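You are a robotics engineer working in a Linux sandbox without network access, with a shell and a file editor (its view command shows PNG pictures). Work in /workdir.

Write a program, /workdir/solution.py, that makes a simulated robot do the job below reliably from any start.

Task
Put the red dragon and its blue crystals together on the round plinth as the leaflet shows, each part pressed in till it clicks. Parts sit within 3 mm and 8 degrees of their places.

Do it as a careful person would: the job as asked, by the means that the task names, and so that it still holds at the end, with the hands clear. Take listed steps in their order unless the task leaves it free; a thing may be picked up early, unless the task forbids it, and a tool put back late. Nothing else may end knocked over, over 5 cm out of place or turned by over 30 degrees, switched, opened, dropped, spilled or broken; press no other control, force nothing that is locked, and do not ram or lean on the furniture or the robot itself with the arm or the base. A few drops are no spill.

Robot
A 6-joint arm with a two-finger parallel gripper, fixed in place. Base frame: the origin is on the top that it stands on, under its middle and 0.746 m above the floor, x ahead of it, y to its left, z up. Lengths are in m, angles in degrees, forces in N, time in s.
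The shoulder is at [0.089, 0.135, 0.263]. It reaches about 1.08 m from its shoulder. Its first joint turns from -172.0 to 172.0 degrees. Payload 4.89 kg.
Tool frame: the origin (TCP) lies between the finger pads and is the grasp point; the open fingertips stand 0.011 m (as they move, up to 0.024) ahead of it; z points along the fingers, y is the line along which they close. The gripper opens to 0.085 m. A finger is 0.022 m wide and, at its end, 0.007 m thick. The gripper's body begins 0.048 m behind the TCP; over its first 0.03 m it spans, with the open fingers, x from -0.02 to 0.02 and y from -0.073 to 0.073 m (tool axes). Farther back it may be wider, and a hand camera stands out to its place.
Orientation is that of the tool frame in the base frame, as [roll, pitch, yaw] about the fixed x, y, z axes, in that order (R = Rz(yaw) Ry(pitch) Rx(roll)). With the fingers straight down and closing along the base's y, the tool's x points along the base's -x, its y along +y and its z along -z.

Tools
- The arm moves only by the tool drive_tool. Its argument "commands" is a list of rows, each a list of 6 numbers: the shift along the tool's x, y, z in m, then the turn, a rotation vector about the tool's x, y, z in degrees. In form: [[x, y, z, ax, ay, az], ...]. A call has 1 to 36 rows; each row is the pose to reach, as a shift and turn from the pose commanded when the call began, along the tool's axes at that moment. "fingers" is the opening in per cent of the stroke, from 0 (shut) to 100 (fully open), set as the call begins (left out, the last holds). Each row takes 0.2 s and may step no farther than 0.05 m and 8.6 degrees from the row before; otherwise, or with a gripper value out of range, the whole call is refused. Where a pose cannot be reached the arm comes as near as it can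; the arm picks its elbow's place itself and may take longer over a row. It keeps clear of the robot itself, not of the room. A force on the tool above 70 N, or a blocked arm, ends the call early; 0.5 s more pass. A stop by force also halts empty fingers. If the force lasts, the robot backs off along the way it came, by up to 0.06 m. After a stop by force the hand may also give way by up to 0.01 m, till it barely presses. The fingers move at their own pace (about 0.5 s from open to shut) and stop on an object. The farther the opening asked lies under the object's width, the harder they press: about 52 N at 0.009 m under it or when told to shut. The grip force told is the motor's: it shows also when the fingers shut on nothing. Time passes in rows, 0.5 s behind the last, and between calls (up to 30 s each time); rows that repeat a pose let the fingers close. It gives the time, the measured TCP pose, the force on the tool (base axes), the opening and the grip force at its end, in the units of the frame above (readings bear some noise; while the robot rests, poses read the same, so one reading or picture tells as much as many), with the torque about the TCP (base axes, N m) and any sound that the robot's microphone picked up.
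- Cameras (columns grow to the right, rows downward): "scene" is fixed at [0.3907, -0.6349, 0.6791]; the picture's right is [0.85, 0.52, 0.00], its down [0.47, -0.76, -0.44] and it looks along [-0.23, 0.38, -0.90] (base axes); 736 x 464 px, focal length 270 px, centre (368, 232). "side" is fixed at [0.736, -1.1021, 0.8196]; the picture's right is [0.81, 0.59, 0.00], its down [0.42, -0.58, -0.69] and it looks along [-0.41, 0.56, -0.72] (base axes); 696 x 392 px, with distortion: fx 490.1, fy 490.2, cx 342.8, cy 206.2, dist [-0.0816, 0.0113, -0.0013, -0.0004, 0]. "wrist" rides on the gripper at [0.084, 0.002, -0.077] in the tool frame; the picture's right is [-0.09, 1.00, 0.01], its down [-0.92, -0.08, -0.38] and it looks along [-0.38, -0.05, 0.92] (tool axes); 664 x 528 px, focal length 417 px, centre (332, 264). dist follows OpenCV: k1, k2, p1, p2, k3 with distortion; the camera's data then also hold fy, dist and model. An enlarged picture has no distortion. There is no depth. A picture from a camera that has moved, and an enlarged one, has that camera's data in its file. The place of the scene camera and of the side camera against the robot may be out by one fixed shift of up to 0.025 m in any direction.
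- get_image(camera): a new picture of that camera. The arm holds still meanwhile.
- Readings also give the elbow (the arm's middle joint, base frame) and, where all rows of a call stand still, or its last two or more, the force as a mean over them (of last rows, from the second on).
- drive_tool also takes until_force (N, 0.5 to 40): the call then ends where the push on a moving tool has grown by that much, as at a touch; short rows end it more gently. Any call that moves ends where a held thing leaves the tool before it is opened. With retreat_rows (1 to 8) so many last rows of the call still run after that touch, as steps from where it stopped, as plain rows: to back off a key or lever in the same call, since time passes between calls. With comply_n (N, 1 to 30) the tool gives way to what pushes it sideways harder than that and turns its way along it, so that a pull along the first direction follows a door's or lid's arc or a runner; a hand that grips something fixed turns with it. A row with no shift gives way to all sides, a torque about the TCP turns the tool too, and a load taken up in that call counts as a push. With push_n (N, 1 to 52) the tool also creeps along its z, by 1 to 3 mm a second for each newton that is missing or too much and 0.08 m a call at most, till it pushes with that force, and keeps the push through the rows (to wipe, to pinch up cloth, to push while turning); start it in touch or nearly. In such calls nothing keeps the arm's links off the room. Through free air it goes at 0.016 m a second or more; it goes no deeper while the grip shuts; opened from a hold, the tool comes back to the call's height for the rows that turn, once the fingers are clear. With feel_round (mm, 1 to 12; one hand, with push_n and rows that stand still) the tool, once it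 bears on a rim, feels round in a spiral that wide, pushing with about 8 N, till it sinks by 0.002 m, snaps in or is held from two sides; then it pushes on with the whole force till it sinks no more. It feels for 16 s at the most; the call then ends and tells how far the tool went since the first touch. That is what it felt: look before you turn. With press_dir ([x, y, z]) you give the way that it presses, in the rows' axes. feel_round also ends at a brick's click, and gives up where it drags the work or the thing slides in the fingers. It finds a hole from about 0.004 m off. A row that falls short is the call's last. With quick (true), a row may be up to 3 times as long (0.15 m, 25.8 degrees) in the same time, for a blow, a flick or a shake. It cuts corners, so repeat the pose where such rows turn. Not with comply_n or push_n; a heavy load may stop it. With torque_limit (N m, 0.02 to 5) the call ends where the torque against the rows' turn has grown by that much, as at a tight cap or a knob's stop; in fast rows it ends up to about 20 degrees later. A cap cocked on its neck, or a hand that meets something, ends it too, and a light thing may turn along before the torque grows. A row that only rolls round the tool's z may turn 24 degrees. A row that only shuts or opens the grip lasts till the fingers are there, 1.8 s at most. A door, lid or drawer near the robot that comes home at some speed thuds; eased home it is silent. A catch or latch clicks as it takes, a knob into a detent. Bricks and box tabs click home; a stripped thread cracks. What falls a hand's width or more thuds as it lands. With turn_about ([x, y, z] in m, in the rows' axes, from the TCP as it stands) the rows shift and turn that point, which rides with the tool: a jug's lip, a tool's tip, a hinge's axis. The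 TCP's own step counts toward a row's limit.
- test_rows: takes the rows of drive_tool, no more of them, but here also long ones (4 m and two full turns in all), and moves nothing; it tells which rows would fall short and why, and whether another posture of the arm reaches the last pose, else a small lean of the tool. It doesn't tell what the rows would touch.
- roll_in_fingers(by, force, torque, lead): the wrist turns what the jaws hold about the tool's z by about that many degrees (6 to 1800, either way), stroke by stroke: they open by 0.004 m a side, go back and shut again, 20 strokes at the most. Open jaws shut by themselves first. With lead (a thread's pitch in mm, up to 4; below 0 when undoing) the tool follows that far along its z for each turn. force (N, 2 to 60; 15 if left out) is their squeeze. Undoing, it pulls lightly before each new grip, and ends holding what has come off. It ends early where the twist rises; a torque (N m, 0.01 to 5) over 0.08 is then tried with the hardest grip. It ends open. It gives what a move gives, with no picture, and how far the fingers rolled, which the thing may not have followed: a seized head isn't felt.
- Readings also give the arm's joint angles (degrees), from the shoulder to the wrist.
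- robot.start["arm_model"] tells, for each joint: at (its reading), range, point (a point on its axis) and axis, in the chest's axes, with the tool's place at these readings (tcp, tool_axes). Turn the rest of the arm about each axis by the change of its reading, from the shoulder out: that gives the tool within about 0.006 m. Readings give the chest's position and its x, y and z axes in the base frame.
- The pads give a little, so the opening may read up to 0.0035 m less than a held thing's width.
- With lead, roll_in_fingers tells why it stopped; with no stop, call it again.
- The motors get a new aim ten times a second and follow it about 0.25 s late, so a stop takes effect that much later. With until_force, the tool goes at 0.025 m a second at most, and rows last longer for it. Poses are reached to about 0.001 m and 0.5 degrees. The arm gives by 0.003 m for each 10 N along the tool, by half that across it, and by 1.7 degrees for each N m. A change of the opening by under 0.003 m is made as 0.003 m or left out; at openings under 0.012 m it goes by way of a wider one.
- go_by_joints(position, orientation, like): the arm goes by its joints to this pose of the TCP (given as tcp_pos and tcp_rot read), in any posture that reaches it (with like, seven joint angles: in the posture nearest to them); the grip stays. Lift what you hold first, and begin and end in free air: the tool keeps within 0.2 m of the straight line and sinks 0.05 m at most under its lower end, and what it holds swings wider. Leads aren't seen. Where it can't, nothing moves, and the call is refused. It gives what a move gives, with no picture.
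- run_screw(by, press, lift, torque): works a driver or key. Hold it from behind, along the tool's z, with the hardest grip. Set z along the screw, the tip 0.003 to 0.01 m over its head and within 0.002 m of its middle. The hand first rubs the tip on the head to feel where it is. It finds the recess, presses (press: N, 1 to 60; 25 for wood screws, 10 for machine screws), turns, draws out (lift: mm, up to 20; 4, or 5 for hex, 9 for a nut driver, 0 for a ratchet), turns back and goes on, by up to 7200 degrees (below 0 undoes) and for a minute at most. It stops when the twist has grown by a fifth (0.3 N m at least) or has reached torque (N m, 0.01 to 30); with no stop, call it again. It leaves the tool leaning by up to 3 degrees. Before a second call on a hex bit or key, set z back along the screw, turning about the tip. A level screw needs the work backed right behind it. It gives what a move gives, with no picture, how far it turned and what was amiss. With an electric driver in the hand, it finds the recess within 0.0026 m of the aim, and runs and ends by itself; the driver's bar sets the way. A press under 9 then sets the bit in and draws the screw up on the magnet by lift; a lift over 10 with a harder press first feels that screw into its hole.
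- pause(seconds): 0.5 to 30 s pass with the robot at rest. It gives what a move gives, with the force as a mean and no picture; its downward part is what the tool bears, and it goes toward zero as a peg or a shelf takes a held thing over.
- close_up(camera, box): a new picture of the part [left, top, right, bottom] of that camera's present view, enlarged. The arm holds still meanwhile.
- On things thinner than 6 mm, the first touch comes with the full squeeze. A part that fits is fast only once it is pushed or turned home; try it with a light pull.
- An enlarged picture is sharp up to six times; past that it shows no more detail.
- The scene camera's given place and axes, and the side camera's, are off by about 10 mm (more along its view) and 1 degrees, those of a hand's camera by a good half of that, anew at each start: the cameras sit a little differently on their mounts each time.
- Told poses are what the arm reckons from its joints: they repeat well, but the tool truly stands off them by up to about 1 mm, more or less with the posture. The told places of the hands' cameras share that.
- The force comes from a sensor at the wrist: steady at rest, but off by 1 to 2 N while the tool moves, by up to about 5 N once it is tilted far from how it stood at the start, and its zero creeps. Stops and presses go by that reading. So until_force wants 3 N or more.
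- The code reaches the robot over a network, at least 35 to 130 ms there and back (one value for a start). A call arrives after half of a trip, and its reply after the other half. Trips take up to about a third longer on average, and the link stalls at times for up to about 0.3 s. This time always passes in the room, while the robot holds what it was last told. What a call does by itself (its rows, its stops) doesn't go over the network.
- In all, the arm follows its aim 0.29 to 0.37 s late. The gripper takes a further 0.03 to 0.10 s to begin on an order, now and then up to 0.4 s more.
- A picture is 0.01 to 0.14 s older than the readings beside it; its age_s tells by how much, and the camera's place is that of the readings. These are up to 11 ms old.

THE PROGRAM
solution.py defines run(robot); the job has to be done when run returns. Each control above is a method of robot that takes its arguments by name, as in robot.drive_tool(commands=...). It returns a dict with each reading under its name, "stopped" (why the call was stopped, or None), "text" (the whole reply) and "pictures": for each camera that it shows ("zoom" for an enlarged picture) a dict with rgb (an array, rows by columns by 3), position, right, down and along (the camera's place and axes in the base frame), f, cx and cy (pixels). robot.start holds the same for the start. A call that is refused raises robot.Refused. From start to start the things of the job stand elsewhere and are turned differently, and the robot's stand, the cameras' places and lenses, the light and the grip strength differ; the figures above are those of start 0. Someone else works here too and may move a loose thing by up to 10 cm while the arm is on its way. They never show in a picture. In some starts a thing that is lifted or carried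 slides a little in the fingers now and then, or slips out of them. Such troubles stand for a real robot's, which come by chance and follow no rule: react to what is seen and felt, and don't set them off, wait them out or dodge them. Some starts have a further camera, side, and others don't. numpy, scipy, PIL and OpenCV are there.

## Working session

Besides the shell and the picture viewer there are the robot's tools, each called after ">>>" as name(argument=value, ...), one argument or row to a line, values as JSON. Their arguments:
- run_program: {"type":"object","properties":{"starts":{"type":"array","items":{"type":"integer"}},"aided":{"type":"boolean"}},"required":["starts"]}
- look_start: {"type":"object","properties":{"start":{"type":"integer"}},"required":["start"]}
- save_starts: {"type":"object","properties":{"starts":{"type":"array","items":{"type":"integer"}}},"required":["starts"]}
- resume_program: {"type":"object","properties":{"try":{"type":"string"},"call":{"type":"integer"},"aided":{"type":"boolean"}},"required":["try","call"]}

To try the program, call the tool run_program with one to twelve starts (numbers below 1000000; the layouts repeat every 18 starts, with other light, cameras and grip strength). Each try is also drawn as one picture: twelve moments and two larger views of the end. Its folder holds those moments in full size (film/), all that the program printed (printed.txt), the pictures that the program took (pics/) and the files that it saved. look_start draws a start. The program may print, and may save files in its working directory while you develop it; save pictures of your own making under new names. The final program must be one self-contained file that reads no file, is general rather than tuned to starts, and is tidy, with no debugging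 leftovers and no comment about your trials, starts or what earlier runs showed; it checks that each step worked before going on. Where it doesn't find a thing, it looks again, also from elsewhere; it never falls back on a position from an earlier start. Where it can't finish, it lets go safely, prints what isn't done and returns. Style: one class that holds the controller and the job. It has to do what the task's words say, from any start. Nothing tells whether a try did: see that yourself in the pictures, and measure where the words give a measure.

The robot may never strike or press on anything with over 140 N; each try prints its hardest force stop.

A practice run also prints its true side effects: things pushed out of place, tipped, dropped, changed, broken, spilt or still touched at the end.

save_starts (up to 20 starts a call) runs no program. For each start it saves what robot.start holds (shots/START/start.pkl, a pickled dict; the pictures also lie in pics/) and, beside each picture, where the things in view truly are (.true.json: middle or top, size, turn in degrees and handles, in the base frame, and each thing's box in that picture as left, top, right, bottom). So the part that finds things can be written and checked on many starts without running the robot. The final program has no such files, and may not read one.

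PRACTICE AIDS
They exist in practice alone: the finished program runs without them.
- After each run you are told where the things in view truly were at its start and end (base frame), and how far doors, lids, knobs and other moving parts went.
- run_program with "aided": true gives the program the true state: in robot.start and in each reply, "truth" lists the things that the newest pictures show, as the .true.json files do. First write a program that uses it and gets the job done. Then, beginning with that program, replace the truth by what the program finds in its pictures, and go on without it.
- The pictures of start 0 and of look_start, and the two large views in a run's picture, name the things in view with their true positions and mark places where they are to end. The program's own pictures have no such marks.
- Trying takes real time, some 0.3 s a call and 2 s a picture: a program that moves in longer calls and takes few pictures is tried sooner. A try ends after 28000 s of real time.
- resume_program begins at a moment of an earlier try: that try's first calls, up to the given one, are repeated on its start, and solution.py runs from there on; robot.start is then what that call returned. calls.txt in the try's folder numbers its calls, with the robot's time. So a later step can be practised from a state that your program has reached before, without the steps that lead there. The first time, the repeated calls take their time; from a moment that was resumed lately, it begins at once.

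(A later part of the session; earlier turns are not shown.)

```bash
cd /workdir && ls -R runs/002_start0; cut -c1-600 runs/002_start0/printed.txt | grep -v "^\[{'name"; cat runs/002_start0/calls.txt
```

```text
runs/002_start0:
calls.txt
film
film.png
pics
printed.txt
solution.py

runs/002_start0/film:
00_0s.png
01_0s.png
02_0s.png
03_6s.png
04_6s.png
05_6s.png
06_6s.png
07_6s.png
08_6s.png
09_6s.png
10_6s.png
11_6s.png

runs/002_start0/pics:
000_scene.json
000_scene.png
000_side.json
000_side.png
000_wrist.json
000_wrist.png
001_zoom.json
001_zoom.png
003_wrist.json
003_wrist.png
006_wrist.json
006_wrist.png
007_zoom.json
007_zoom.png
008_zoom.json
008_zoom.png
009_zoom.json
009_zoom.png
010_zoom.json
010_zoom.png
dict_keys(['stopped', 'text', 't', 'tcp_pos', 'tcp_rot', 'wrist_force', 'moment', 'finger_gap', 'gripper_force', 'joint angles', 'elbow', 'chest position', 'chest axes', 'truth', 'pictures', 'arm_model'])
['Refused', 'start']
1.80 times; it has an f, cx and cy of its own
{'position': array([ 0.736 , -1.1021,  0.8196]), 'right': array([0.8082, 0.5888, 0.    ]), 'down': array([ 0.4241, -0.5821, -0.6937]), 'along': array([-0.4085,  0.5607, -0.7202]), 'f': 882.9, 'cx': 603.0, 'cy': 345.3, 'age_s': 0.066, 'rgb': (390, 696, 3)}
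t: 3.9
tcp_pos: [0.2505, -0.54, 0.3]
tcp_rot: [180.0, 0.0, 0.0]
wrist_force: [-0.1, 0.1, -0.2]
moment: [0.0, -0.02, 0.01]
finger_gap: 0.0851
gripper_force: 0.0
joint angles: [-84.1, 12.1, 0.0, 98.3, 110.4, 90.0, 95.9]
elbow: [0.0762, -0.0879, 0.679]
chest position: [-0.0001, -0.0001, 0.2632]
chest axes: [[1.0, 0.0, 0.0], [0.0, 1.0, 0.0], [0.0, 0.0, 1.0]]
taken
dict_keys(['stopped', 'text', 'taken', 'truth', 'pictures'])
t: 5.9
tcp_pos: [0.2503, -0.5403, 0.3002]
tcp_rot: [179.8, 29.9, -0.2]
wrist_force: [-0.7, 0.7, 1.3]
moment: [-0.05, -0.22, 0.04]
finger_gap: 0.0851
gripper_force: 0.1
joint angles: [-72.5, 19.6, 0.0, 90.9, 100.7, 118.4, 110.1]
elbow: [0.1099, -0.1338, 0.6642]
joints allow a turn about the tool's z of: [60.0, -280.0]
chest position: [-0.0001, -0.0001, 0.2632]
chest axes: [[1.0, 0.0001, 0.0], [-0.0001, 1.0, 0.0], [0.0, 0.0, 1.0]]
dict_keys(['stopped', 'text', 't', 'tcp_pos', 'tcp_rot', 'wrist_force', 'moment', 'finger_gap', 'gripper_force', 'joint angles', 'elbow', "joints allow a turn about the tool's z of", 'chest position', 'chest axes', 'truth', 'pictures']) dict_keys([])
taken
{'position': array([ 0.3621, -0.5407,  0.3245]), 'right': array([-0.0884, -0.9954,  0.0391]), 'down': array([-0.6051,  0.0849,  0.7916]), 'along': array([-0.7912,  0.0463, -0.6098]), 'f': 834.5, 'cx': 664.0, 'cy': 528.0, 'age_s': 0.037, 'rgb': (528, 664, 3)}
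{'position': array([ 0.3621, -0.5407,  0.3245]), 'right': array([-0.0883, -0.9954,  0.0391]), 'down': array([-0.6051,  0.0848,  0.7916]), 'along': array([-0.7912,  0.0462, -0.6097]), 'f': 834.5, 'cx': 0.0, 'cy': 528.0, 'age_s': 0.04, 'rgb': (528, 664, 3)}
{'position': array([ 0.3621, -0.5407,  0.3245]), 'right': array([-0.0882, -0.9954,  0.0391]), 'down': array([-0.6052,  0.0848,  0.7916]), 'along': array([-0.7912,  0.0462, -0.6098]), 'f': 834.5, 'cx': 664.0, 'cy': 0.0, 'age_s': 0.02, 'rgb': (528, 664, 3)}
{'position': array([ 0.3621, -0.5407,  0.3245]), 'right': array([-0.0882, -0.9954,  0.0391]), 'down': array([-0.6052,  0.0847,  0.7916]), 'along': array([-0.7911,  0.0461, -0.6099]), 'f': 834.5, 'cx': 0.0, 'cy': 0.0, 'age_s': 0.043, 'rgb': (528, 664, 3)}
1 0.1 s close_up
2 3.9 s go_by_joints
3 4.0 s get_image
4 5.9 s drive_tool
5 6.0 s get_image
6 6.1 s close_up
7 6.1 s close_up
8 6.2 s close_up
9 6.3 s close_up
```

View /workdir/runs/002_start0/film.png

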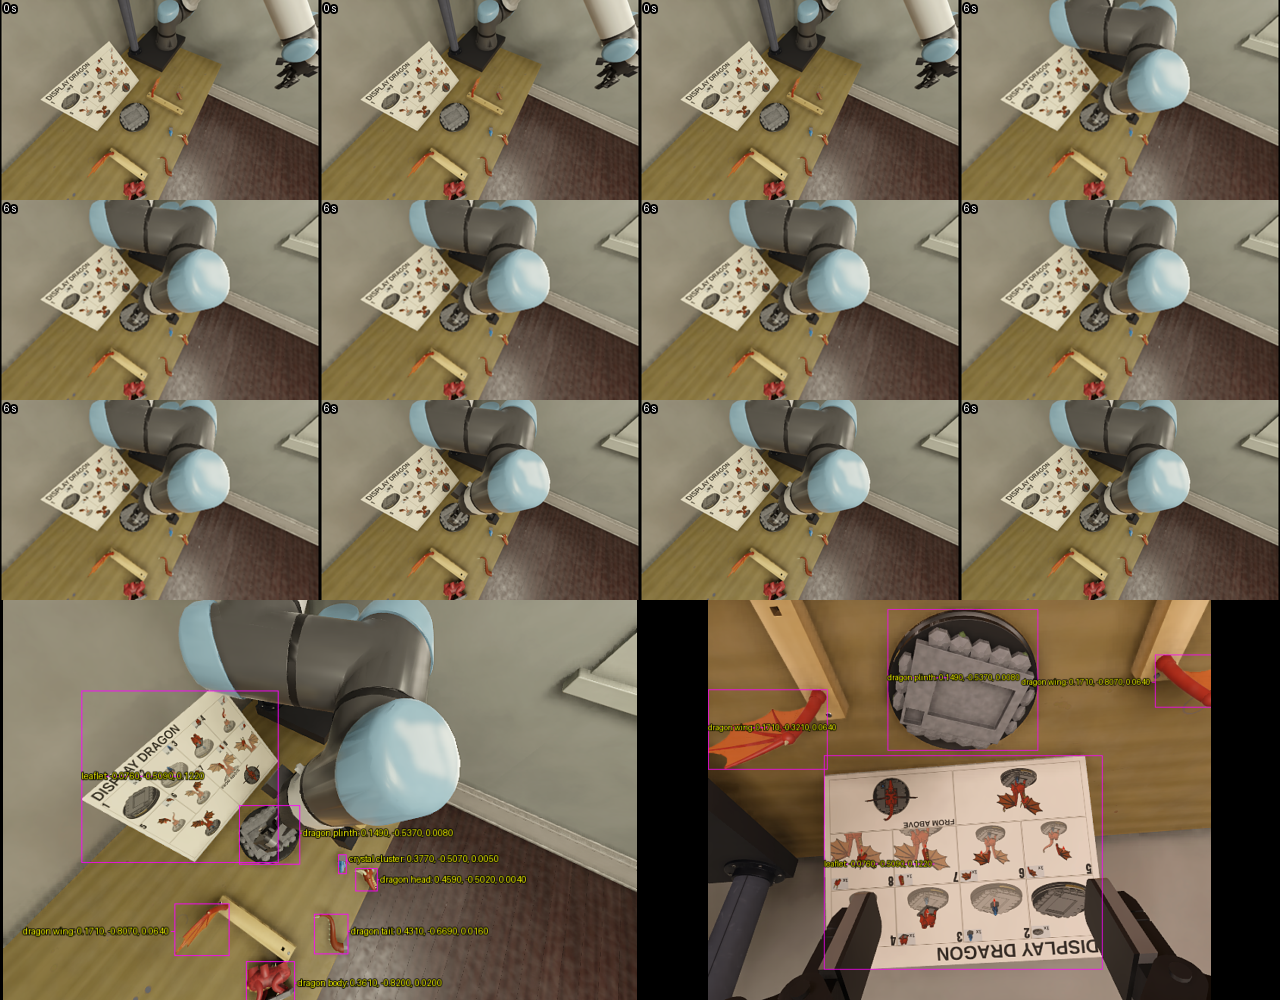

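```bash
cd /workdir && python3 -c "
from PIL import Image
W=Image.new('RGB',(664*2,528*2))
for i in range(4):
    W.paste(Image.open(f'runs/002_start0/pics/{7+i:03d}_zoom.png'),((i%2)*664,(i//2)*528))
W.save('v/a.png')
"
```

```text
(no output)
```

View /workdir/v/a.png

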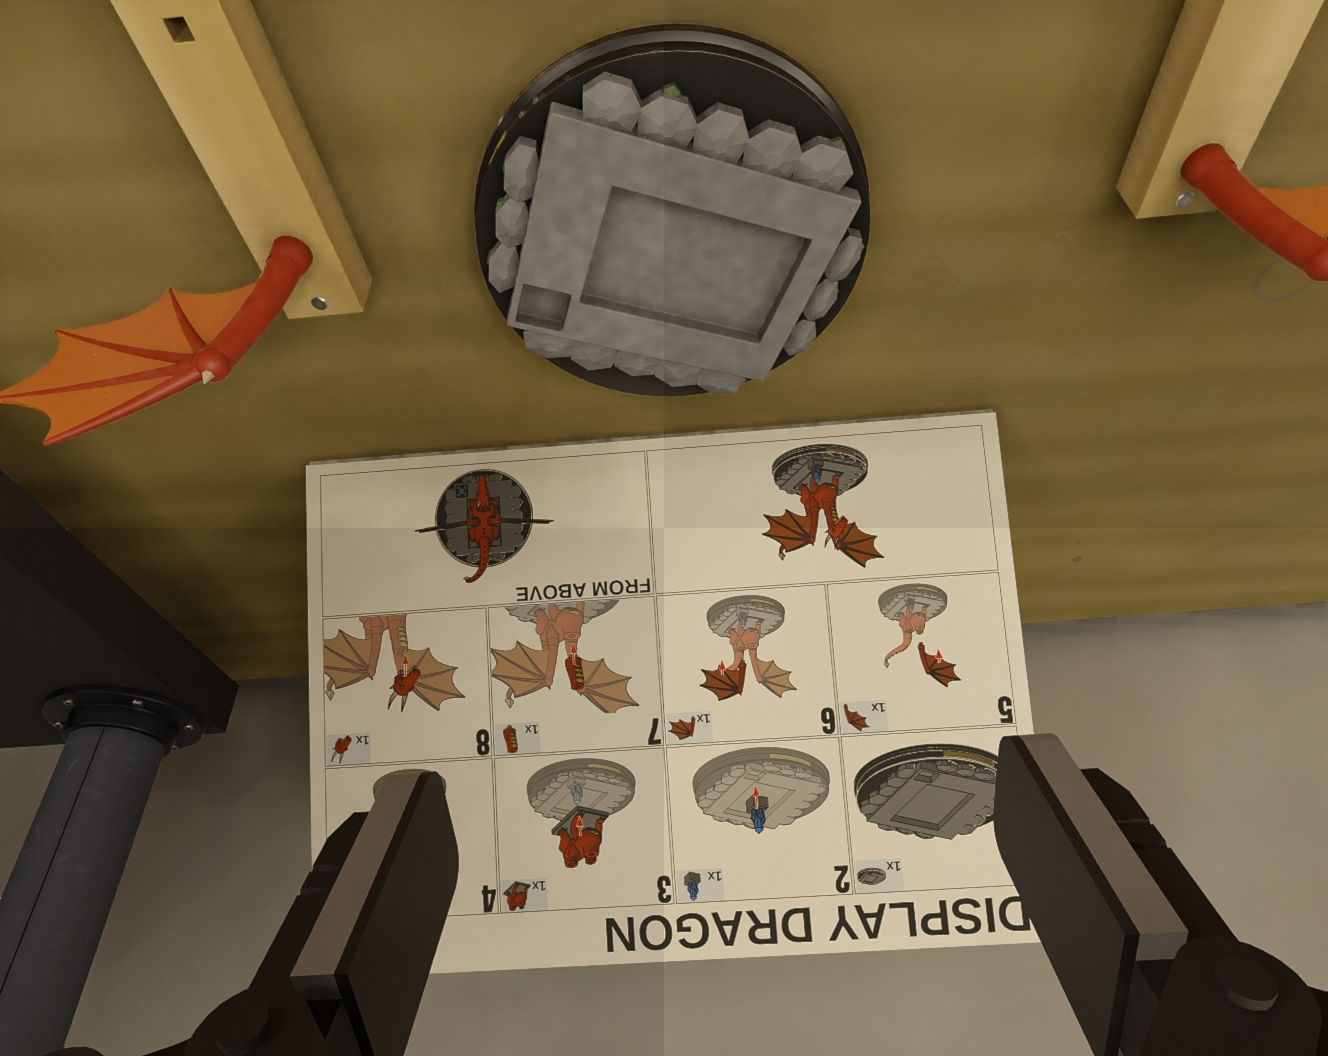

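```bash
cd /workdir && cat > solution.py <<'EOF'
import numpy as np, pickle, os
from scipy.spatial.transform import Rotation as Rot
def proj(p,X):
    d=np.asarray(X)-p['position']; z=d@p['along']
    return np.array([p['cx']+p['f']*(d@p['right'])/z, p['cy']+p['f']*(d@p['down'])/z]),z
def run(robot):
    s=robot.start
    print(os.getcwd(), os.listdir('.'), os.path.exists('/workdir/shots'))
    r=robot.go_by_joints(position=[0.13,-0.52,0.27],orientation=[180,35,0]); print(r['text'])
    r=robot.get_image(camera='wrist'); p=r['pictures']['wrist']
    for j in range(3):
      for i in range(4):
        r=robot.close_up(camera='wrist',box=[i*166,j*132,i*166+166,j*132+132])
    for t in s['truth']:
        if t['name']=='leaflet': continue
        c=np.array(t['centre'])
        robot.go_by_joints(position=[c[0],c[1],0.3],orientation=[180,0,0])
        robot.go_by_joints(position=[c[0],c[1],0.16 if 'wing' in t['name'] else 0.14],orientation=[180,0,0])
        p=robot.get_image(camera='wrist')['pictures']['wrist']
        u,z=proj(p,c); h=max(t['size'])*0.7*p['f']/z
        box=[max(0,u[0]-h*1.26),max(0,u[1]-h),min(664,u[0]+h*1.26),min(528,u[1]+h)]
        r=robot.close_up(camera='wrist',box=[int(b) for b in box]); print(t['name'],r['text'])
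        robot.go_by_joints(position=[c[0],c[1],0.3],orientation=[180,0,0])
EOF
```

```text
(no output)
```

>>> run_program(
  starts=[0],
  aided=true,
)

```text
start 0: the program ran to its end; ended at 45 s after 54 calls; force stops 0; side effects: none; picture: runs/003_start0/film.png
truly, at the start (base frame, m): dragon plinth middle [0.149, -0.537, 0.008], turned 158.0 degrees; crystal cluster middle [0.377, -0.507, 0.005], turned 117.0 degrees; dragon body middle [0.361, -0.82, 0.02], turned 142.0 degrees; dragon tail middle [0.431, -0.669, 0.016], turned 95.0 degrees; dragon wing middle [0.171, -0.807, 0.064], turned 90.0 degrees; dragon wing middle [0.171, -0.321, 0.064], turned 90.0 degrees; dragon neck middle [0.313, -0.276, 0.004], turned -128.0 degrees; dragon head middle [0.459, -0.502, 0.004], turned 18.0 degrees
truly, at the end (base frame, m): dragon plinth middle [0.149, -0.537, 0.008], turned 158.0 degrees; crystal cluster middle [0.377, -0.507, 0.005], turned 117.0 degrees; dragon body middle [0.361, -0.82, 0.02], turned 142.0 degrees; dragon tail middle [0.431, -0.669, 0.016], turned 95.0 degrees; dragon wing middle [0.171, -0.807, 0.064], turned 90.0 degrees; dragon wing middle [0.171, -0.321, 0.064], turned 90.0 degrees; dragon neck middle [0.313, -0.276, 0.004], turned -128.0 degrees; dragon head middle [0.459, -0.502, 0.004], turned 18.0 degrees
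/workdir/runs/003_start0 ['.link', 'solution.py', 'printed.txt', 'pics'] True
t: 3.9
tcp_pos: [0.1303, -0.5199, 0.2699]
tcp_rot: [179.9, 35.1, -0.2]
wrist_force: [-0.5, 0.4, 1.3]
moment: [-0.01, -0.21, 0.04]
finger_gap: 0.0851
gripper_force: 0.0
joint angles: [-81.9, 14.4, 0.0, 105.8, 114.5, 124.7, 100.0]
elbow: [0.0822, -0.1039, 0.675]
chest position: [-0.0001, -0.0001, 0.2632]
chest axes: [[1.0, 0.0, 0.0], [0.0, 1.0, 0.0], [0.0, 0.0, 1.0]]
dragon plinth 1.14 times; it has an f, cx and cy of its own
crystal cluster 4.12 times; it has an f, cx and cy of its own
dragon body 1.97 times; it has an f, cx and cy of its own
dragon tail 2.30 times; it has an f, cx and cy of its own
dragon wing 1.46 times; it has an f, cx and cy of its own
dragon wing 1.45 times; it has an f, cx and cy of its own
dragon neck 3.67 times; it has an f, cx and cy of its own
dragon head 3.09 times; it has an f, cx and cy of its own
```

```bash
cd /workdir && cat > mont.py <<'EOF'
import sys,glob
from PIL import Image, ImageDraw
def mont(files,cols,out,scale=1.0,rot=0,label=True):
    ims=[Image.open(f).convert('RGB') if isinstance(f,str) else Image.fromarray(f) for f in files]
    w=int(max(i.width for i in ims)*scale);h=int(max(i.height for i in ims)*scale)
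    rows=(len(ims)+cols-1)//cols
    W=Image.new('RGB',(w*cols,h*rows))
    for k,i in enumerate(ims):
        if scale!=1: i=i.resize((int(i.width*scale),int(i.height*scale)),Image.LANCZOS)
        if label: ImageDraw.Draw(i).text((3,3),files[k].split('/')[-1] if isinstance(files[k],str) else str(k),fill=(0,255,255))
        W.paste(i,((k%cols)*w,(k//cols)*h))
    if rot: W=W.rotate(rot)
    W.save(out)
if __name__=='__main__':
    mont(sys.argv[4:],int(sys.argv[2]),sys.argv[1],float(sys.argv[3]))
EOF
python3 -c "
from mont import *
z=sorted(glob.glob('runs/003_start0/pics/*zoom.png'))
mont(z[:12],4,'v/a.png',0.75,180,False)
mont(z[12:16],2,'v/b.png');mont(z[16:20],2,'v/c.png')
"
```

```text
(no output)
```

View /workdir/v/a.png

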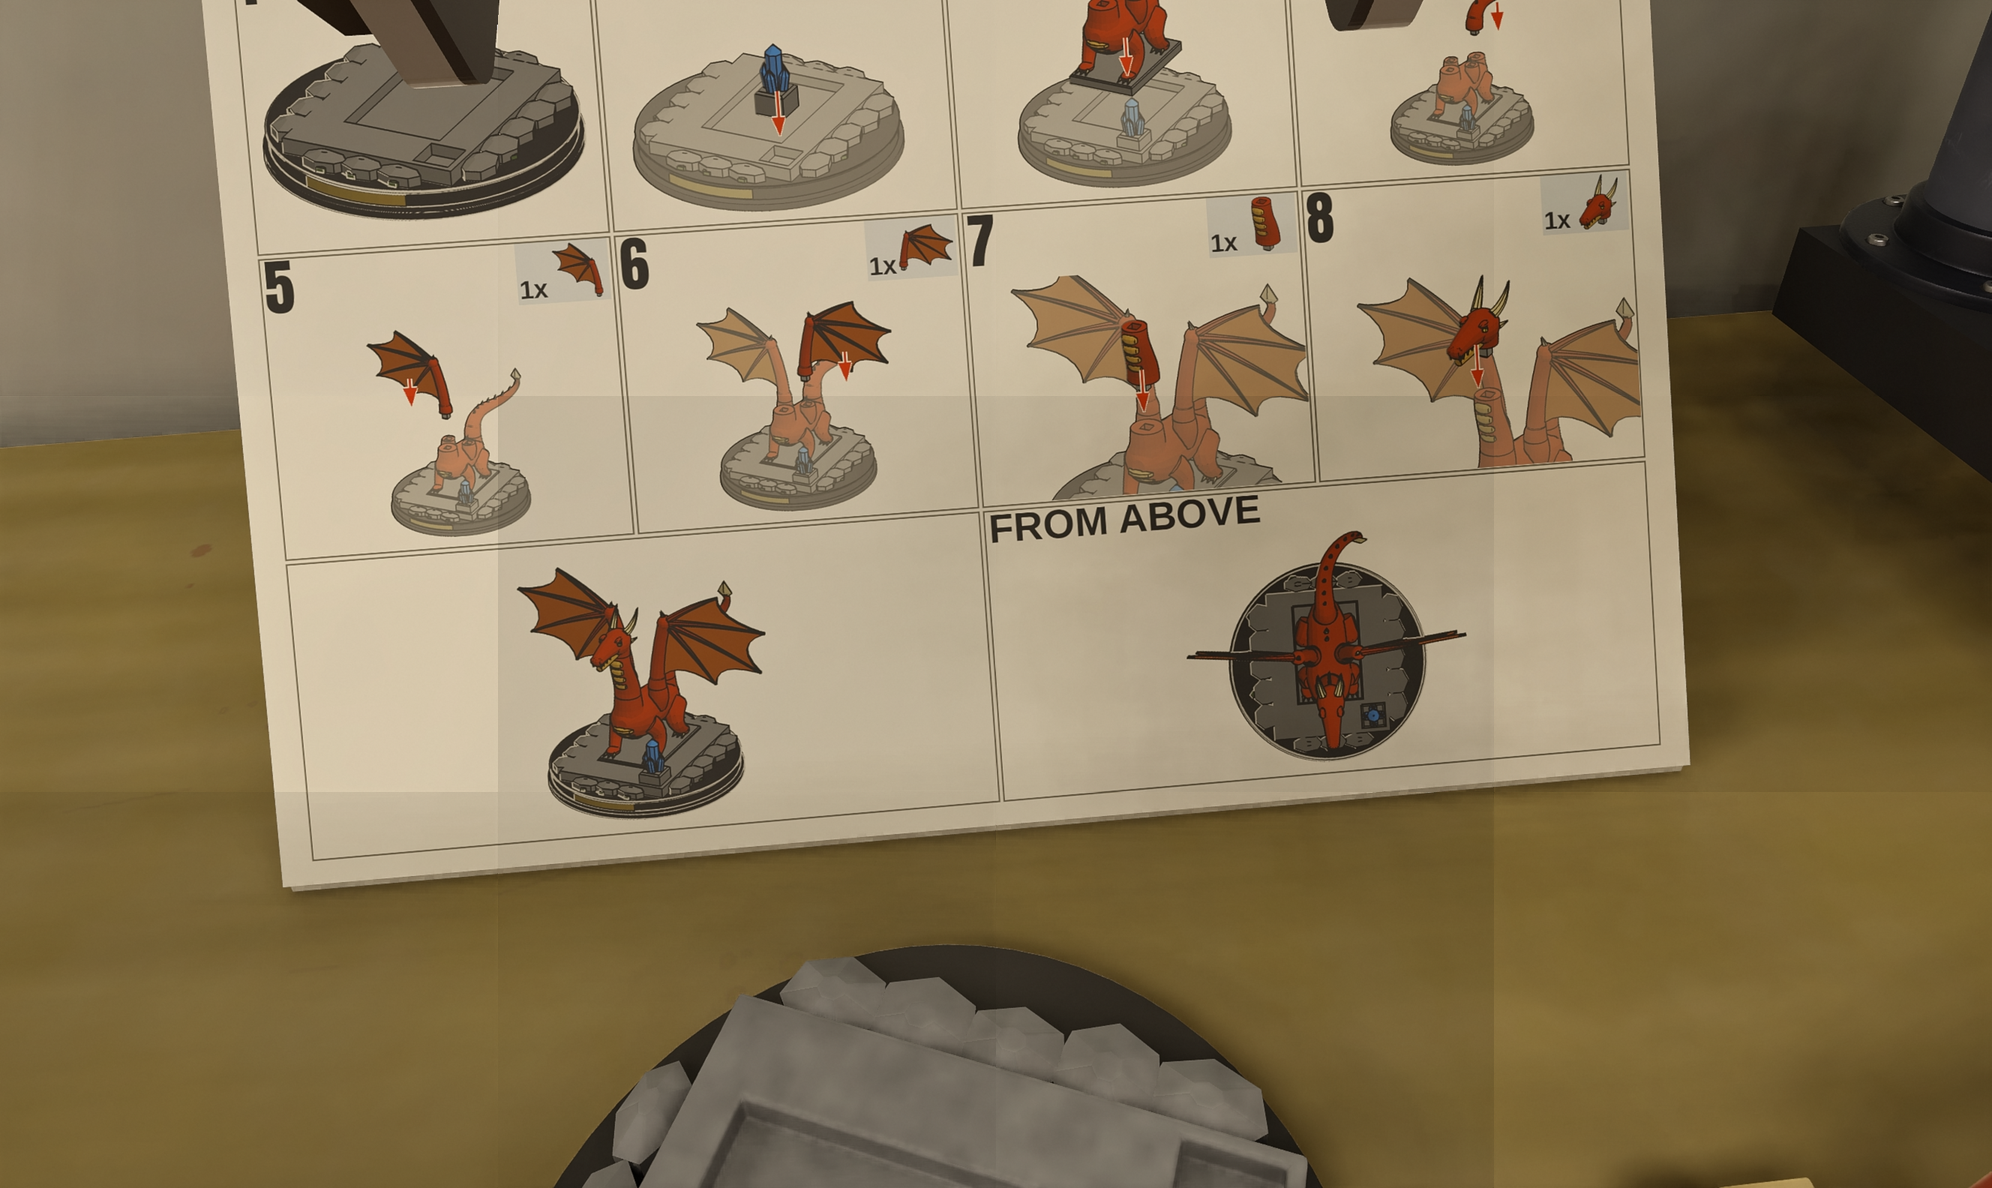

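View /workdir/v/b.png

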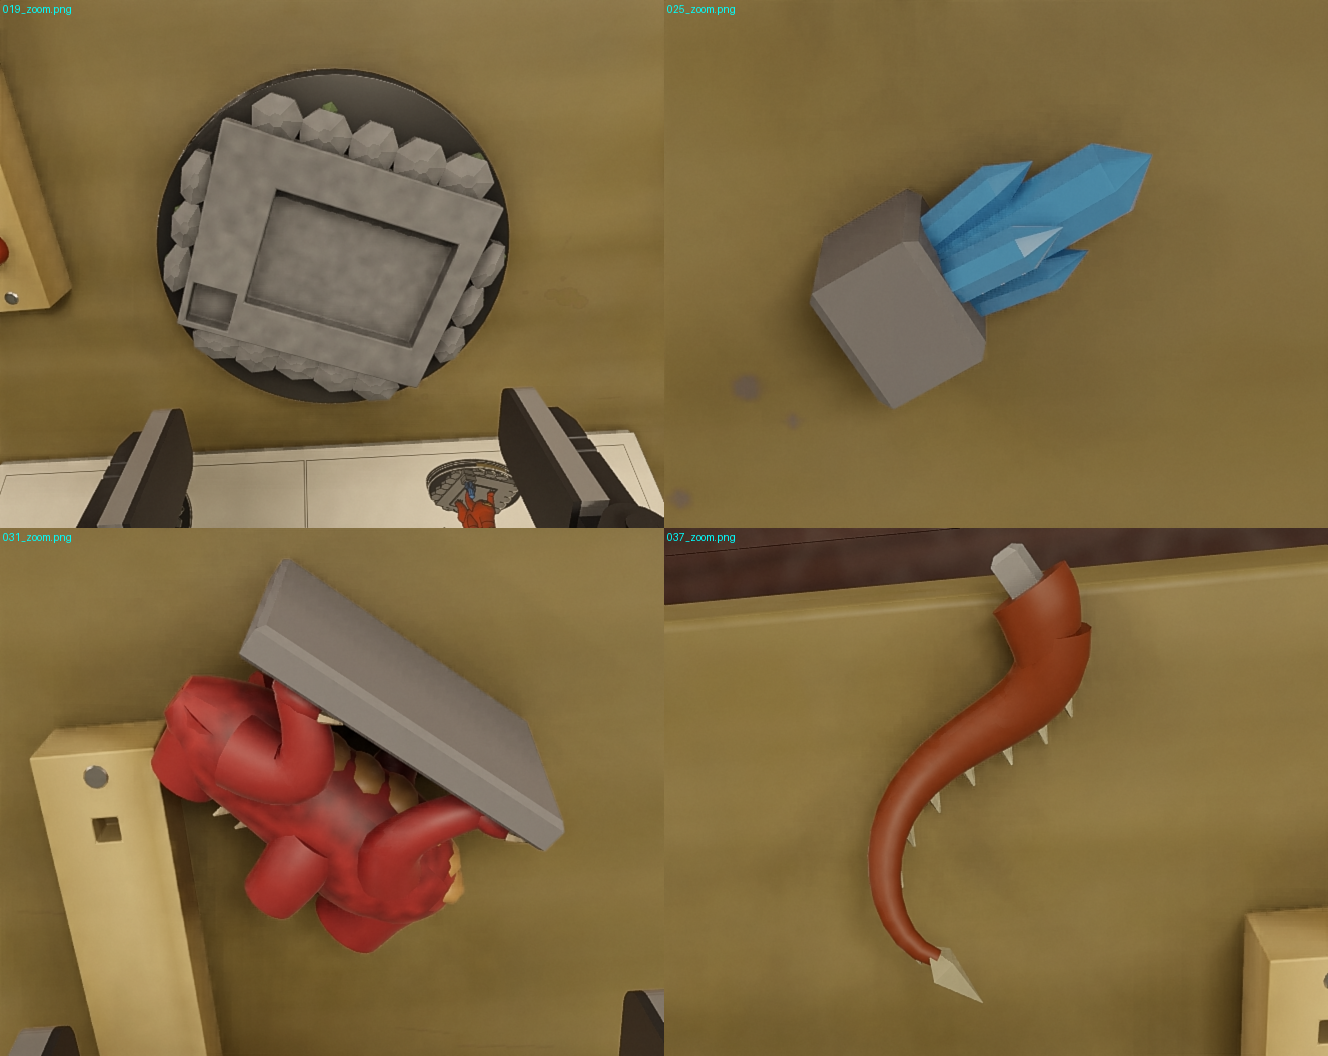

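View /workdir/v/c.png

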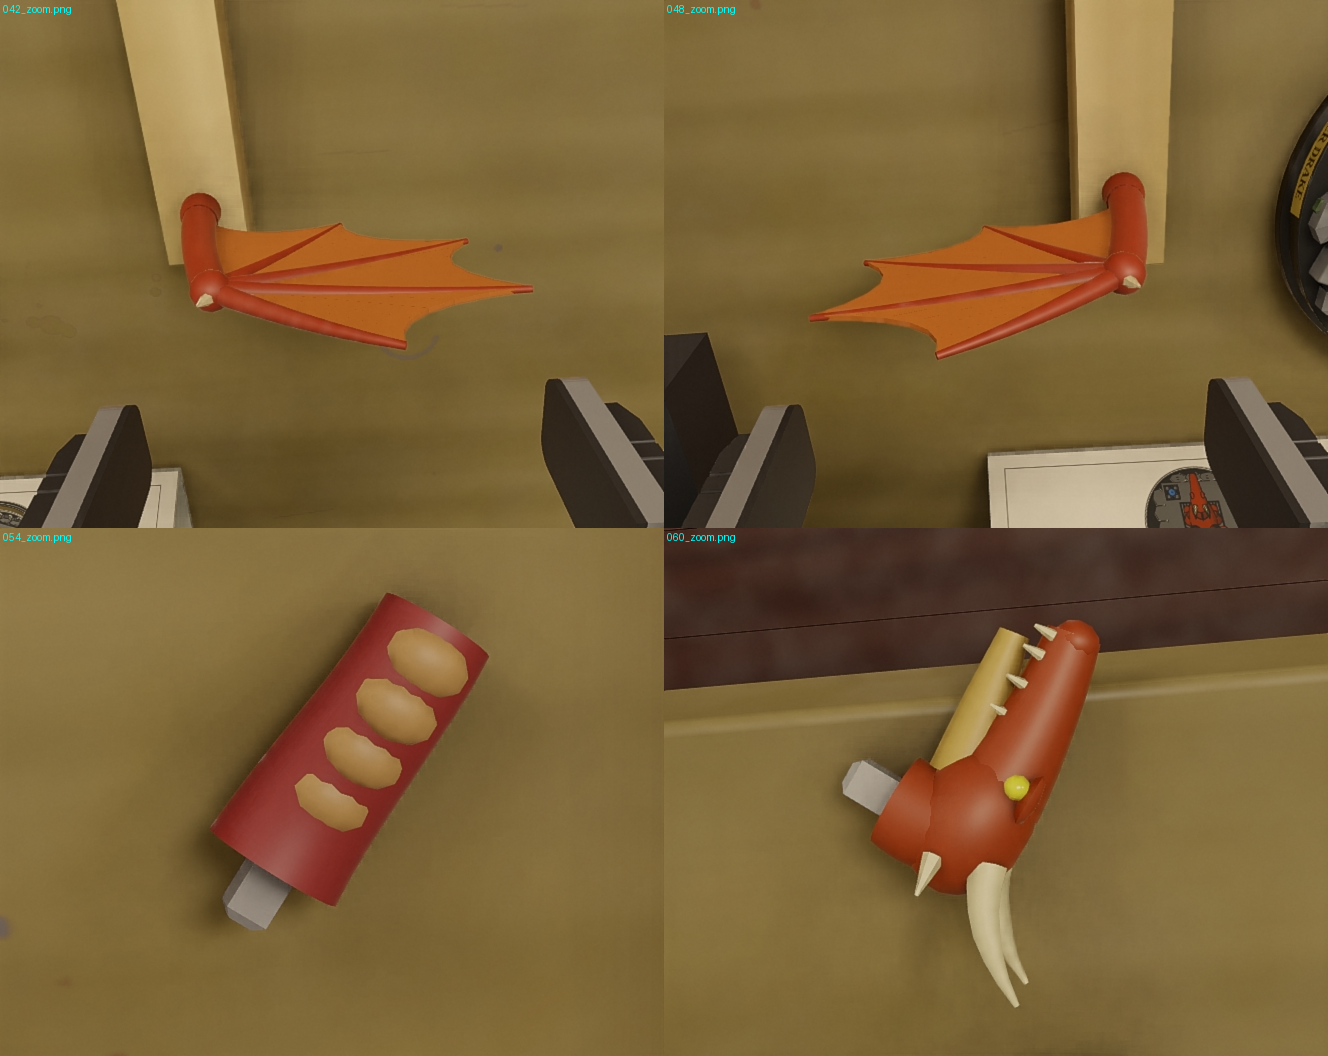

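>>> save_starts(
  starts=[18,19,20,21,36,37,42,47],
)

```text
shots/18: start.pkl, pics/000_scene.true.json, pics/000_wrist.true.json, pics/000_side.true.json
shots/19: start.pkl, pics/000_scene.true.json, pics/000_wrist.true.json, pics/000_side.true.json
shots/20: start.pkl, pics/000_scene.true.json, pics/000_wrist.true.json, pics/000_side.true.json
shots/21: start.pkl, pics/000_scene.true.json, pics/000_wrist.true.json, pics/000_side.true.json
shots/36: start.pkl, pics/000_scene.true.json, pics/000_wrist.true.json, pics/000_side.true.json
shots/37: start.pkl, pics/000_scene.true.json, pics/000_wrist.true.json, pics/000_side.true.json
shots/42: start.pkl, pics/000_scene.true.json, pics/000_wrist.true.json, pics/000_side.true.json
shots/47: start.pkl, pics/000_scene.true.json, pics/000_wrist.true.json, pics/000_side.true.json
```

```bash
cd /workdir && python3 -c "
import json,pickle,os,numpy as np
from scipy.spatial.transform import Rotation as Rot
np.set_printoptions(precision=3,suppress=True,linewidth=200)
for s in list(range(22))+[36,37,42,47]:
    d=pickle.load(open(f'shots/{s}/start.pkl','rb'))
    R=Rot.from_euler('xyz',d['tcp_rot'],degrees=True).as_matrix();w=d['pictures']['wrist'];c=d['pictures']['scene']
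    print(s,len(d['pictures']),R.T@(w['position']-d['tcp_pos']),R.T@w['along'],w['f'],w['cx'],w.get('dist'),'| scene',c['position'],c['f'],c.get('dist'),c.get('model'))
for s in [0,18,36,1,19,37,6,42]:
    seen={}
    for c in ['scene','side','wrist']:
        f=f'shots/{s}/pics/000_{c}.true.json'
        if os.path.exists(f):
          for t in json.load(open(f))['things']:
            seen[(t['name'],tuple(t['centre']))]=t
    print(s,[(t['name'][-5:],t['centre'],t['size'][1],t['yaw'],t['tilt']) for k,t in sorted(seen.items())][:6])
"
```

```text
0 3 [ 0.085  0.    -0.077] [-0.382 -0.048  0.923] 417.3 332.0 None | scene [ 0.391 -0.635  0.679] 269.7 None None
1 3 [ 0.084 -0.004 -0.077] [-0.488  0.044  0.872] 383.1 332.0 None | scene [ 0.393 -0.496  0.679] 263.3 None None
2 3 [ 0.078 -0.007 -0.079] [-0.453 -0.     0.892] 480.7 332.0 None | scene [ 0.401 -0.484  0.681] 279.5 None None
3 3 [ 0.084 -0.004 -0.077] [-0.437 -0.05   0.898] 467.2 332.0 None | scene [0.414 0.494 0.514] 296.2 None None
4 3 [ 0.082 -0.001 -0.074] [-0.436 -0.056  0.898] 465.8 332.0 None | scene [ 0.219 -0.501  0.516] 258.8 None None
5 3 [ 0.078 -0.008 -0.075] [-0.35  -0.058  0.935] 430.8 332.0 None | scene [ 0.384 -0.64   0.519] 277.3 None None
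6 3 [ 0.075 -0.    -0.073] [-0.379  0.042  0.925] 384.4 332.0 None | scene [0.406 0.479 0.687] 275.8 None None
7 3 [ 0.078  0.004 -0.074] [-0.493 -0.056  0.868] 386.3 332.0 None | scene [ 0.399 -0.498  0.51 ] 278.1 None None
8 3 [ 0.08  -0.005 -0.078] [-0.382 -0.046  0.923] 403.6 332.0 None | scene [ 0.224 -0.499  0.513] 246.6 None None
9 3 [ 0.082 -0.005 -0.073] [-0.402  0.009  0.915] 455.7 332.0 None | scene [ 0.233 -0.644  0.519] 257.0 None None
10 3 [ 0.084  0.001 -0.079] [-0.493 -0.007  0.87 ] 482.9 332.0 None | scene [ 0.066 -0.497  0.517] 246.6 None None
11 3 [ 0.085 -0.004 -0.079] [-0.425 -0.021  0.905] 409.0 332.0 None | scene [0.377 0.646 0.518] 358.7 None None
12 3 [ 0.085 -0.001 -0.078] [-0.427 -0.057  0.902] 458.0 332.0 None | scene [ 0.24  -0.505  0.684] 246.6 None None
13 3 [ 0.083 -0.004 -0.075] [-0.471  0.036  0.882] 454.3 332.0 None | scene [ 0.377 -0.507  0.526] 276.8 None None
14 3 [ 0.078 -0.005 -0.073] [-0.421 -0.053  0.905] 447.4 332.0 None | scene [ 0.238 -0.649  0.532] 246.6 None None
15 3 [ 0.076 -0.006 -0.078] [-0.49   0.045  0.871] 435.6 332.0 None | scene [ 0.215 -0.641  0.675] 305.3 None None
16 3 [ 0.077 -0.001 -0.073] [-0.5    0.057  0.864] 449.4 332.0 None | scene [ 0.218 -0.641  0.672] 277.9 None None
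17 3 [ 0.08  -0.006 -0.075] [-0.439  0.019  0.898] 463.8 332.0 None | scene [ 0.394 -0.497  0.675] 366.5 None None
18 3 [ 0.078  0.002 -0.076] [-0.35   0.017  0.937] 415.2 332.0 None | scene [ 0.219 -0.648  0.675] 284.4 None None
19 3 [ 0.084 -0.005 -0.074] [-0.465  0.061  0.883] 461.4 332.0 None | scene [ 0.232 -0.626  0.528] 362.1 None None
20 3 [ 0.084 -0.001 -0.076] [-0.364 -0.06   0.93 ] 447.1 332.0 None | scene [ 0.396 -0.486  0.68 ] 348.4 None None
21 3 [ 0.081  0.002 -0.073] [-0.458 -0.027  0.889] 436.7 332.0 None | scene [0.072 0.491 0.679] 326.6 None None
36 3 [ 0.082  0.003 -0.078] [-0.444 -0.012  0.896] 457.0 332.0 None | scene [ 0.068 -0.639  0.521] 281.0 None None
37 3 [ 0.083 -0.008 -0.075] [-0.421 -0.069  0.904] 392.5 332.0 None | scene [ 0.404 -0.489  0.52 ] 294.6 None None
42 3 [ 0.074 -0.003 -0.073] [-0.502 -0.008  0.865] 417.1 332.0 None | scene [0.242 0.629 0.534] 303.1 None None
47 3 [ 0.077 -0.001 -0.074] [-0.497 -0.05   0.866] 476.5 332.0 None | scene [0.227 0.498 0.671] 284.0 None None
0 [('uster', [0.377, -0.507, 0.005], 0.022, 117.0, 89), (' body', [0.361, -0.82, 0.02], 0.098, 142.0, 98), (' head', [0.459, -0.502, 0.004], 0.067, 18.0, 74), (' neck', [0.313, -0.276, 0.004], 0.03, -128.0, 107), ('linth', [0.149, -0.537, 0.008], 0.178, 158.0, 0), (' tail', [0.431, -0.669, 0.016], 0.081, 95.0, 84)]
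18 [('uster', [0.377, -0.507, 0.005], 0.022, 117.0, 89), (' body', [0.361, -0.82, 0.02], 0.098, 142.0, 98), (' head', [0.459, -0.502, 0.004], 0.067, 18.0, 74), (' neck', [0.313, -0.276, 0.004], 0.03, -128.0, 107), ('linth', [0.149, -0.537, 0.008], 0.178, 158.0, 0), (' tail', [0.431, -0.669, 0.016], 0.081, 95.0, 84)]
36 [('uster', [0.377, -0.507, 0.005], 0.022, 117.0, 89), (' body', [0.361, -0.82, 0.02], 0.098, 142.0, 98), (' head', [0.459, -0.502, 0.004], 0.067, 18.0, 74), (' neck', [0.313, -0.276, 0.004], 0.03, -128.0, 107), ('linth', [0.149, -0.537, 0.008], 0.178, 158.0, 0), (' tail', [0.431, -0.669, 0.016], 0.081, 95.0, 84)]
1 [('uster', [0.411, -0.247, 0.01], 0.02, -155.0, 89), (' body', [0.728, -0.514, 0.024], 0.089, 51.0, 99), (' head', [0.319, -0.413, 0.009], 0.061, 69.0, 99), (' neck', [0.257, -0.37, 0.009], 0.027, 52.0, 95), ('linth', [0.529, -0.373, 0.013], 0.161, 104.0, 0), (' tail', [0.633, -0.599, 0.012], 0.073, 13.0, 126)]
19 [('uster', [0.411, -0.247, 0.01], 0.02, -155.0, 89), (' body', [0.728, -0.514, 0.024], 0.089, 51.0, 99), (' head', [0.319, -0.413, 0.009], 0.061, 69.0, 99), (' neck', [0.257, -0.37, 0.009], 0.027, 52.0, 95), ('linth', [0.529, -0.373, 0.013], 0.161, 104.0, 0), (' tail', [0.633, -0.599, 0.012], 0.073, 13.0, 126)]
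37 [('uster', [0.411, -0.247, 0.01], 0.02, -155.0, 89), (' body', [0.728, -0.514, 0.024], 0.089, 51.0, 99), (' head', [0.319, -0.413, 0.009], 0.061, 69.0, 99), (' neck', [0.257, -0.371, 0.009], 0.027, 52.0, 95), ('linth', [0.529, -0.373, 0.013], 0.161, 104.0, 0), (' tail', [0.633, -0.599, 0.012], 0.073, 13.0, 126)]
6 [('uster', [0.402, 0.325, 0.009], 0.022, 96.0, 89), (' body', [0.786, -0.042, 0.026], 0.102, 94.0, 99), (' head', [0.434, -0.003, 0.009], 0.069, 28.0, 99), (' neck', [0.345, 0.27, 0.009], 0.031, -117.0, 107), ('linth', [0.552, 0.163, 0.013], 0.184, 155.0, 0), (' tail', [0.804, 0.194, 0.021], 0.084, 128.0, 68)]
42 [('uster', [0.402, 0.325, 0.009], 0.022, 96.0, 89), (' body', [0.786, -0.042, 0.026], 0.102, 94.0, 99), (' head', [0.434, -0.003, 0.009], 0.069, 28.0, 99), (' neck', [0.345, 0.27, 0.009], 0.031, -117.0, 107), ('linth', [0.552, 0.163, 0.013], 0.184, 155.0, 0), (' tail', [0.804, 0.194, 0.021], 0.084, 128.0, 68)]
```

```bash
mkdir -p /workdir/dev && cd /workdir && cat > dev/base.py <<'EOF'
import numpy as np, pickle, time
from scipy.spatial.transform import Rotation as Rot
np.set_printoptions(precision=4,suppress=True,linewidth=200)
def unit(v):
    v=np.asarray(v,float); return v/np.linalg.norm(v,axis=-1,keepdims=True)
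def pose(R=None,p=(0,0,0)):
    T=np.eye(4)
    if R is not None: T[:3,:3]=R
    T[:3,3]=p; return T
def rot(v): return Rot.from_rotvec(v,degrees=True).as_matrix()
def rotvec(R): return Rot.from_matrix(R[:3,:3]).as_rotvec(degrees=True)
def inv(T): return pose(T[:3,:3].T,-T[:3,:3].T@T[:3,3])
def app(T,X): return np.asarray(X)@T[:3,:3].T+T[:3,3]
def cam_pose(p):
    U,_,V=np.linalg.svd(np.stack([p['right'],p['down'],p['along']],1))
    return pose(U@V,p['position'])
LIM=np.array([[-170,170],[-95,112],[2,164],[-66,273],[-170,170],[-175,175]],float)
def ik(T):
    z=T[:3,2]; w=T[:3,3]-0.2419*z-np.array([0.06,0,0.263])
    r=np.hypot(w[0],w[1])
    if r<0.14: return None
    q1=np.arctan2(w[1],w[0])-np.arcsin(0.134/r)
    e=np.array([np.cos(q1),np.sin(q1),0]); n=np.array([-e[1],e[0],0])
    q5=np.arccos(np.clip(z@n,-1,1))
    o=unit(np.cross(z,n))
    w1=w-0.1*o; a,b=w1@e,w1[2]
    c=(a*a+b*b-0.425**2-0.392**2)/(2*0.425*0.392)
    if abs(c)>1: return None
    q3=np.arccos(c); q2=np.arctan2(a,b)-np.arctan2(0.392*np.sin(q3),0.425+0.392*c)
    q4=q2+q3+np.arctan2(o[2],o@e)
    q6=np.arctan2(o@T[:3,1],-o@T[:3,0])
    return np.degrees([q1,q2,q3,q4,q5,q6])
class Dev:
    def __init__(s,robot):
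        s.robot=robot; s.take(robot.start); s.cam=inv(s.T)@cam_pose(robot.start['pictures']['wrist']); s.f=robot.start['pictures']['wrist']['f']; s.pics=[]
    def take(s,r):
        s.r=r; s.T=pose(Rot.from_euler('xyz',r['tcp_rot'],degrees=True).as_matrix(),r['tcp_pos']); s.q=np.array(r['joint angles'])[[0,1,3,4,5,6]]; return r
    def drive(s,Ts,**kw):
        I=inv(s.T); rows=[list(map(float,np.r_[(I@T)[:3,3],rotvec(I@T)])) for T in Ts]
        return s.take(s.robot.drive_tool(commands=rows,**kw))
    def line(s,T,step=0.03,turn=7,hold=0,**kw):
        A=s.T; d=T[:3,3]-A[:3,3]; v=rotvec(inv(A)@T)
        n=int(max(np.linalg.norm(d)/step,np.linalg.norm(v)/turn))+1
        Ts=[pose(A[:3,:3]@rot(v*k/n),A[:3,3]+d*k/n) for k in range(1,n+1)]+[T]*hold
        for i in range(0,len(Ts),20):
            r=s.drive(Ts[i:i+20],**kw)
            if r['stopped']: break
        return r
    def joints(s,T):
        q=ik(T)
        return s.take(s.robot.go_by_joints(position=list(map(float,T[:3,3])),orientation=list(map(float,Rot.from_matrix(T[:3,:3]).as_euler('xyz',degrees=True))),like=list(map(float,np.insert(q,2,0)))))
    def zoom(s,c,rad,tag='',camera='wrist'):
        p0=s.robot.start['pictures'][camera]; H,W=p0['rgb'].shape[:2]
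        C=s.T@s.cam if camera=='wrist' else cam_pose(p0)
        x=app(inv(C),c); u=x[:2]/x[2]*p0['f']+[p0['cx'],p0['cy']]; h=np.clip(rad*p0['f']/x[2],H/12,H/2); w=h*W/H
        u=np.clip(u,[w,h],[W-w,H-h])
        p=s.robot.close_up(camera=camera,box=[int(round(b)) for b in (u[0]-w,u[1]-h,u[0]+w,u[1]+h)])['pictures']['zoom']
        p=dict(p,tag=tag,tool=s.T.copy(),camera=camera,gap=s.r['finger_gap'],q=s.q.copy()); s.pics.append(p); return p
    def shot(s,tag='',camera='wrist'):
        r=s.robot.get_image(camera=camera); s.truth=r.get('truth')
        p=dict(r['pictures'][camera],tag=tag,tool=s.T.copy(),camera=camera,gap=s.r['finger_gap'],q=s.q.copy()); s.pics.append(p); return p
    def view_pose(s,c,az,lean,dist):
        R=rot([0,0,az])@rot([0,lean,0])@np.diag([1.,-1,-1])
        C=pose(R)@s.cam
        return pose(R,np.asarray(c)-dist*C[:3,2]-C[:3,3])
    def save(s,name='pics.pkl'):
        pickle.dump(s.pics,open(name,'wb'))
def truth(start):
    import json,os
    seen={}
    for c in ['scene','side','wrist']:
        for t in json.load(open(f'/workdir/shots/{start%18}/pics/000_{c}.true.json'))['things']:
            seen[(t['name'],tuple(t['centre']))]=t
    out={}
    for k,t in seen.items():
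        n=t['name'].replace('dragon ','').replace(' cluster','')
        out[n+'2' if n in out else n]=t
    return out
EOF
python3 -c "
import sys; sys.path.insert(0,'dev')
from base import *
for p,r in [([0.7491, -0.0095, 0.1553],[-180,0,-179.9]),([0.1303, -0.5199, 0.2699],[179.9, 35.1, -0.2]),([0.2503, -0.5403, 0.3002],[179.8, 29.9, -0.2])]:
    print(ik(pose(Rot.from_euler('xyz',r,degrees=True).as_matrix(),p)))
"
cat > solution.py <<'EOF'
import sys; sys.path.insert(0,'/workdir/dev')
from base import *
def run(robot):
    d=Dev(robot); t0=time.time()
    tr={}
    for t in robot.start['truth']:
        n=t['name'].replace('dragon ','').replace(' cluster',''); tr[n+'2' if n in tr else n]=t
    for n in ['plinth','crystal','neck','head','tail','body','wing']:
        t=tr[n]; c=np.array(t['centre'])
        views=[]
        for k,az in enumerate(range(0,360,40)):
            lean=[0,25,-15][k%3] if n!='wing' else [10,40,25][k%3]
            dist={'plinth':0.27,'wing':0.25}.get(n,0.25)
            T=d.view_pose(c,az,lean,dist); q=ik(T); C=T@d.cam
            back=T[:3,3]-0.24*T[:3,2]
            if q is None or abs(q[5])>172 or min(C[0,3],back[0]-0.03)<0.0 or T[2,3]<0.1: print('skip',n,az); continue
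            views.append((q[5],T))
        views.sort(key=lambda v:v[0]*(1 if d.q[5]<0 else -1))
        for _,T in views:
            U=T.copy(); U[2,3]=max(U[2,3],0.22)
            d.joints(U); d.line(T,hold=2)
            d.zoom(c,np.linalg.norm(t['size'])*0.5+0.008 if n!='plinth' else 0.11,tag=n)
            d.line(U)
        print(n,time.time()-t0)
    d.save()
EOF
```

```text
[-12.0017  35.4271  87.3318 122.7589  90.     -12.1017]
[-81.8956  14.4186 105.7355 114.4777 124.6964 100.0473]
[-72.4856  19.5806  90.8215 100.6912 118.4187 110.1254]
```

>>> run_program(
  starts=[0],
  aided=true,
)

```text
start 0: the program ran to its end; ended at 251 s after 212 calls; force stops 0; side effects: none; picture: runs/005_start0/film.png
truly, at the start (base frame, m): dragon plinth middle [0.149, -0.537, 0.008], turned 158.0 degrees; crystal cluster middle [0.377, -0.507, 0.005], turned 117.0 degrees; dragon body middle [0.361, -0.82, 0.02], turned 142.0 degrees; dragon tail middle [0.431, -0.669, 0.016], turned 95.0 degrees; dragon wing middle [0.171, -0.807, 0.064], turned 90.0 degrees; dragon wing middle [0.171, -0.321, 0.064], turned 90.0 degrees; dragon neck middle [0.313, -0.276, 0.004], turned -128.0 degrees; dragon head middle [0.459, -0.502, 0.004], turned 18.0 degrees
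truly, at the end (base frame, m): dragon plinth middle [0.149, -0.537, 0.008], turned 158.0 degrees; crystal cluster middle [0.377, -0.507, 0.005], turned 117.0 degrees; dragon body middle [0.361, -0.82, 0.02], turned 142.0 degrees; dragon tail middle [0.431, -0.669, 0.016], turned 95.0 degrees; dragon wing middle [0.171, -0.807, 0.064], turned 90.0 degrees; dragon wing middle [0.171, -0.321, 0.064], turned 90.0 degrees; dragon neck middle [0.313, -0.276, 0.004], turned -128.0 degrees; dragon head middle [0.459, -0.502, 0.004], turned 18.0 degrees; leaflet middle [-0.076, -0.509, 0.122], turned 89.0 degrees
skip plinth 160
plinth 28.392014741897583
skip crystal 280
crystal 56.5475287437439
skip neck 280
neck 83.96410536766052
head 114.07947778701782
skip tail 280
tail 139.5361340045929
skip body 80
skip body 280
body 161.28007769584656
skip wing 160
skip wing 200
skip wing 280
skip wing 320
wing 176.11146569252014
```

```bash
cd /workdir && python3 -c "
from mont import *
import pickle
P=pickle.load(open('runs/005_start0/pics.pkl','rb'))
for n in ['neck','head','tail','body','crystal','wing']:
    mont([p['rgb'][:,68:-68] for p in P if p['tag']==n],3,f'v/{n}.png')
"
```

```text
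(no output)
```

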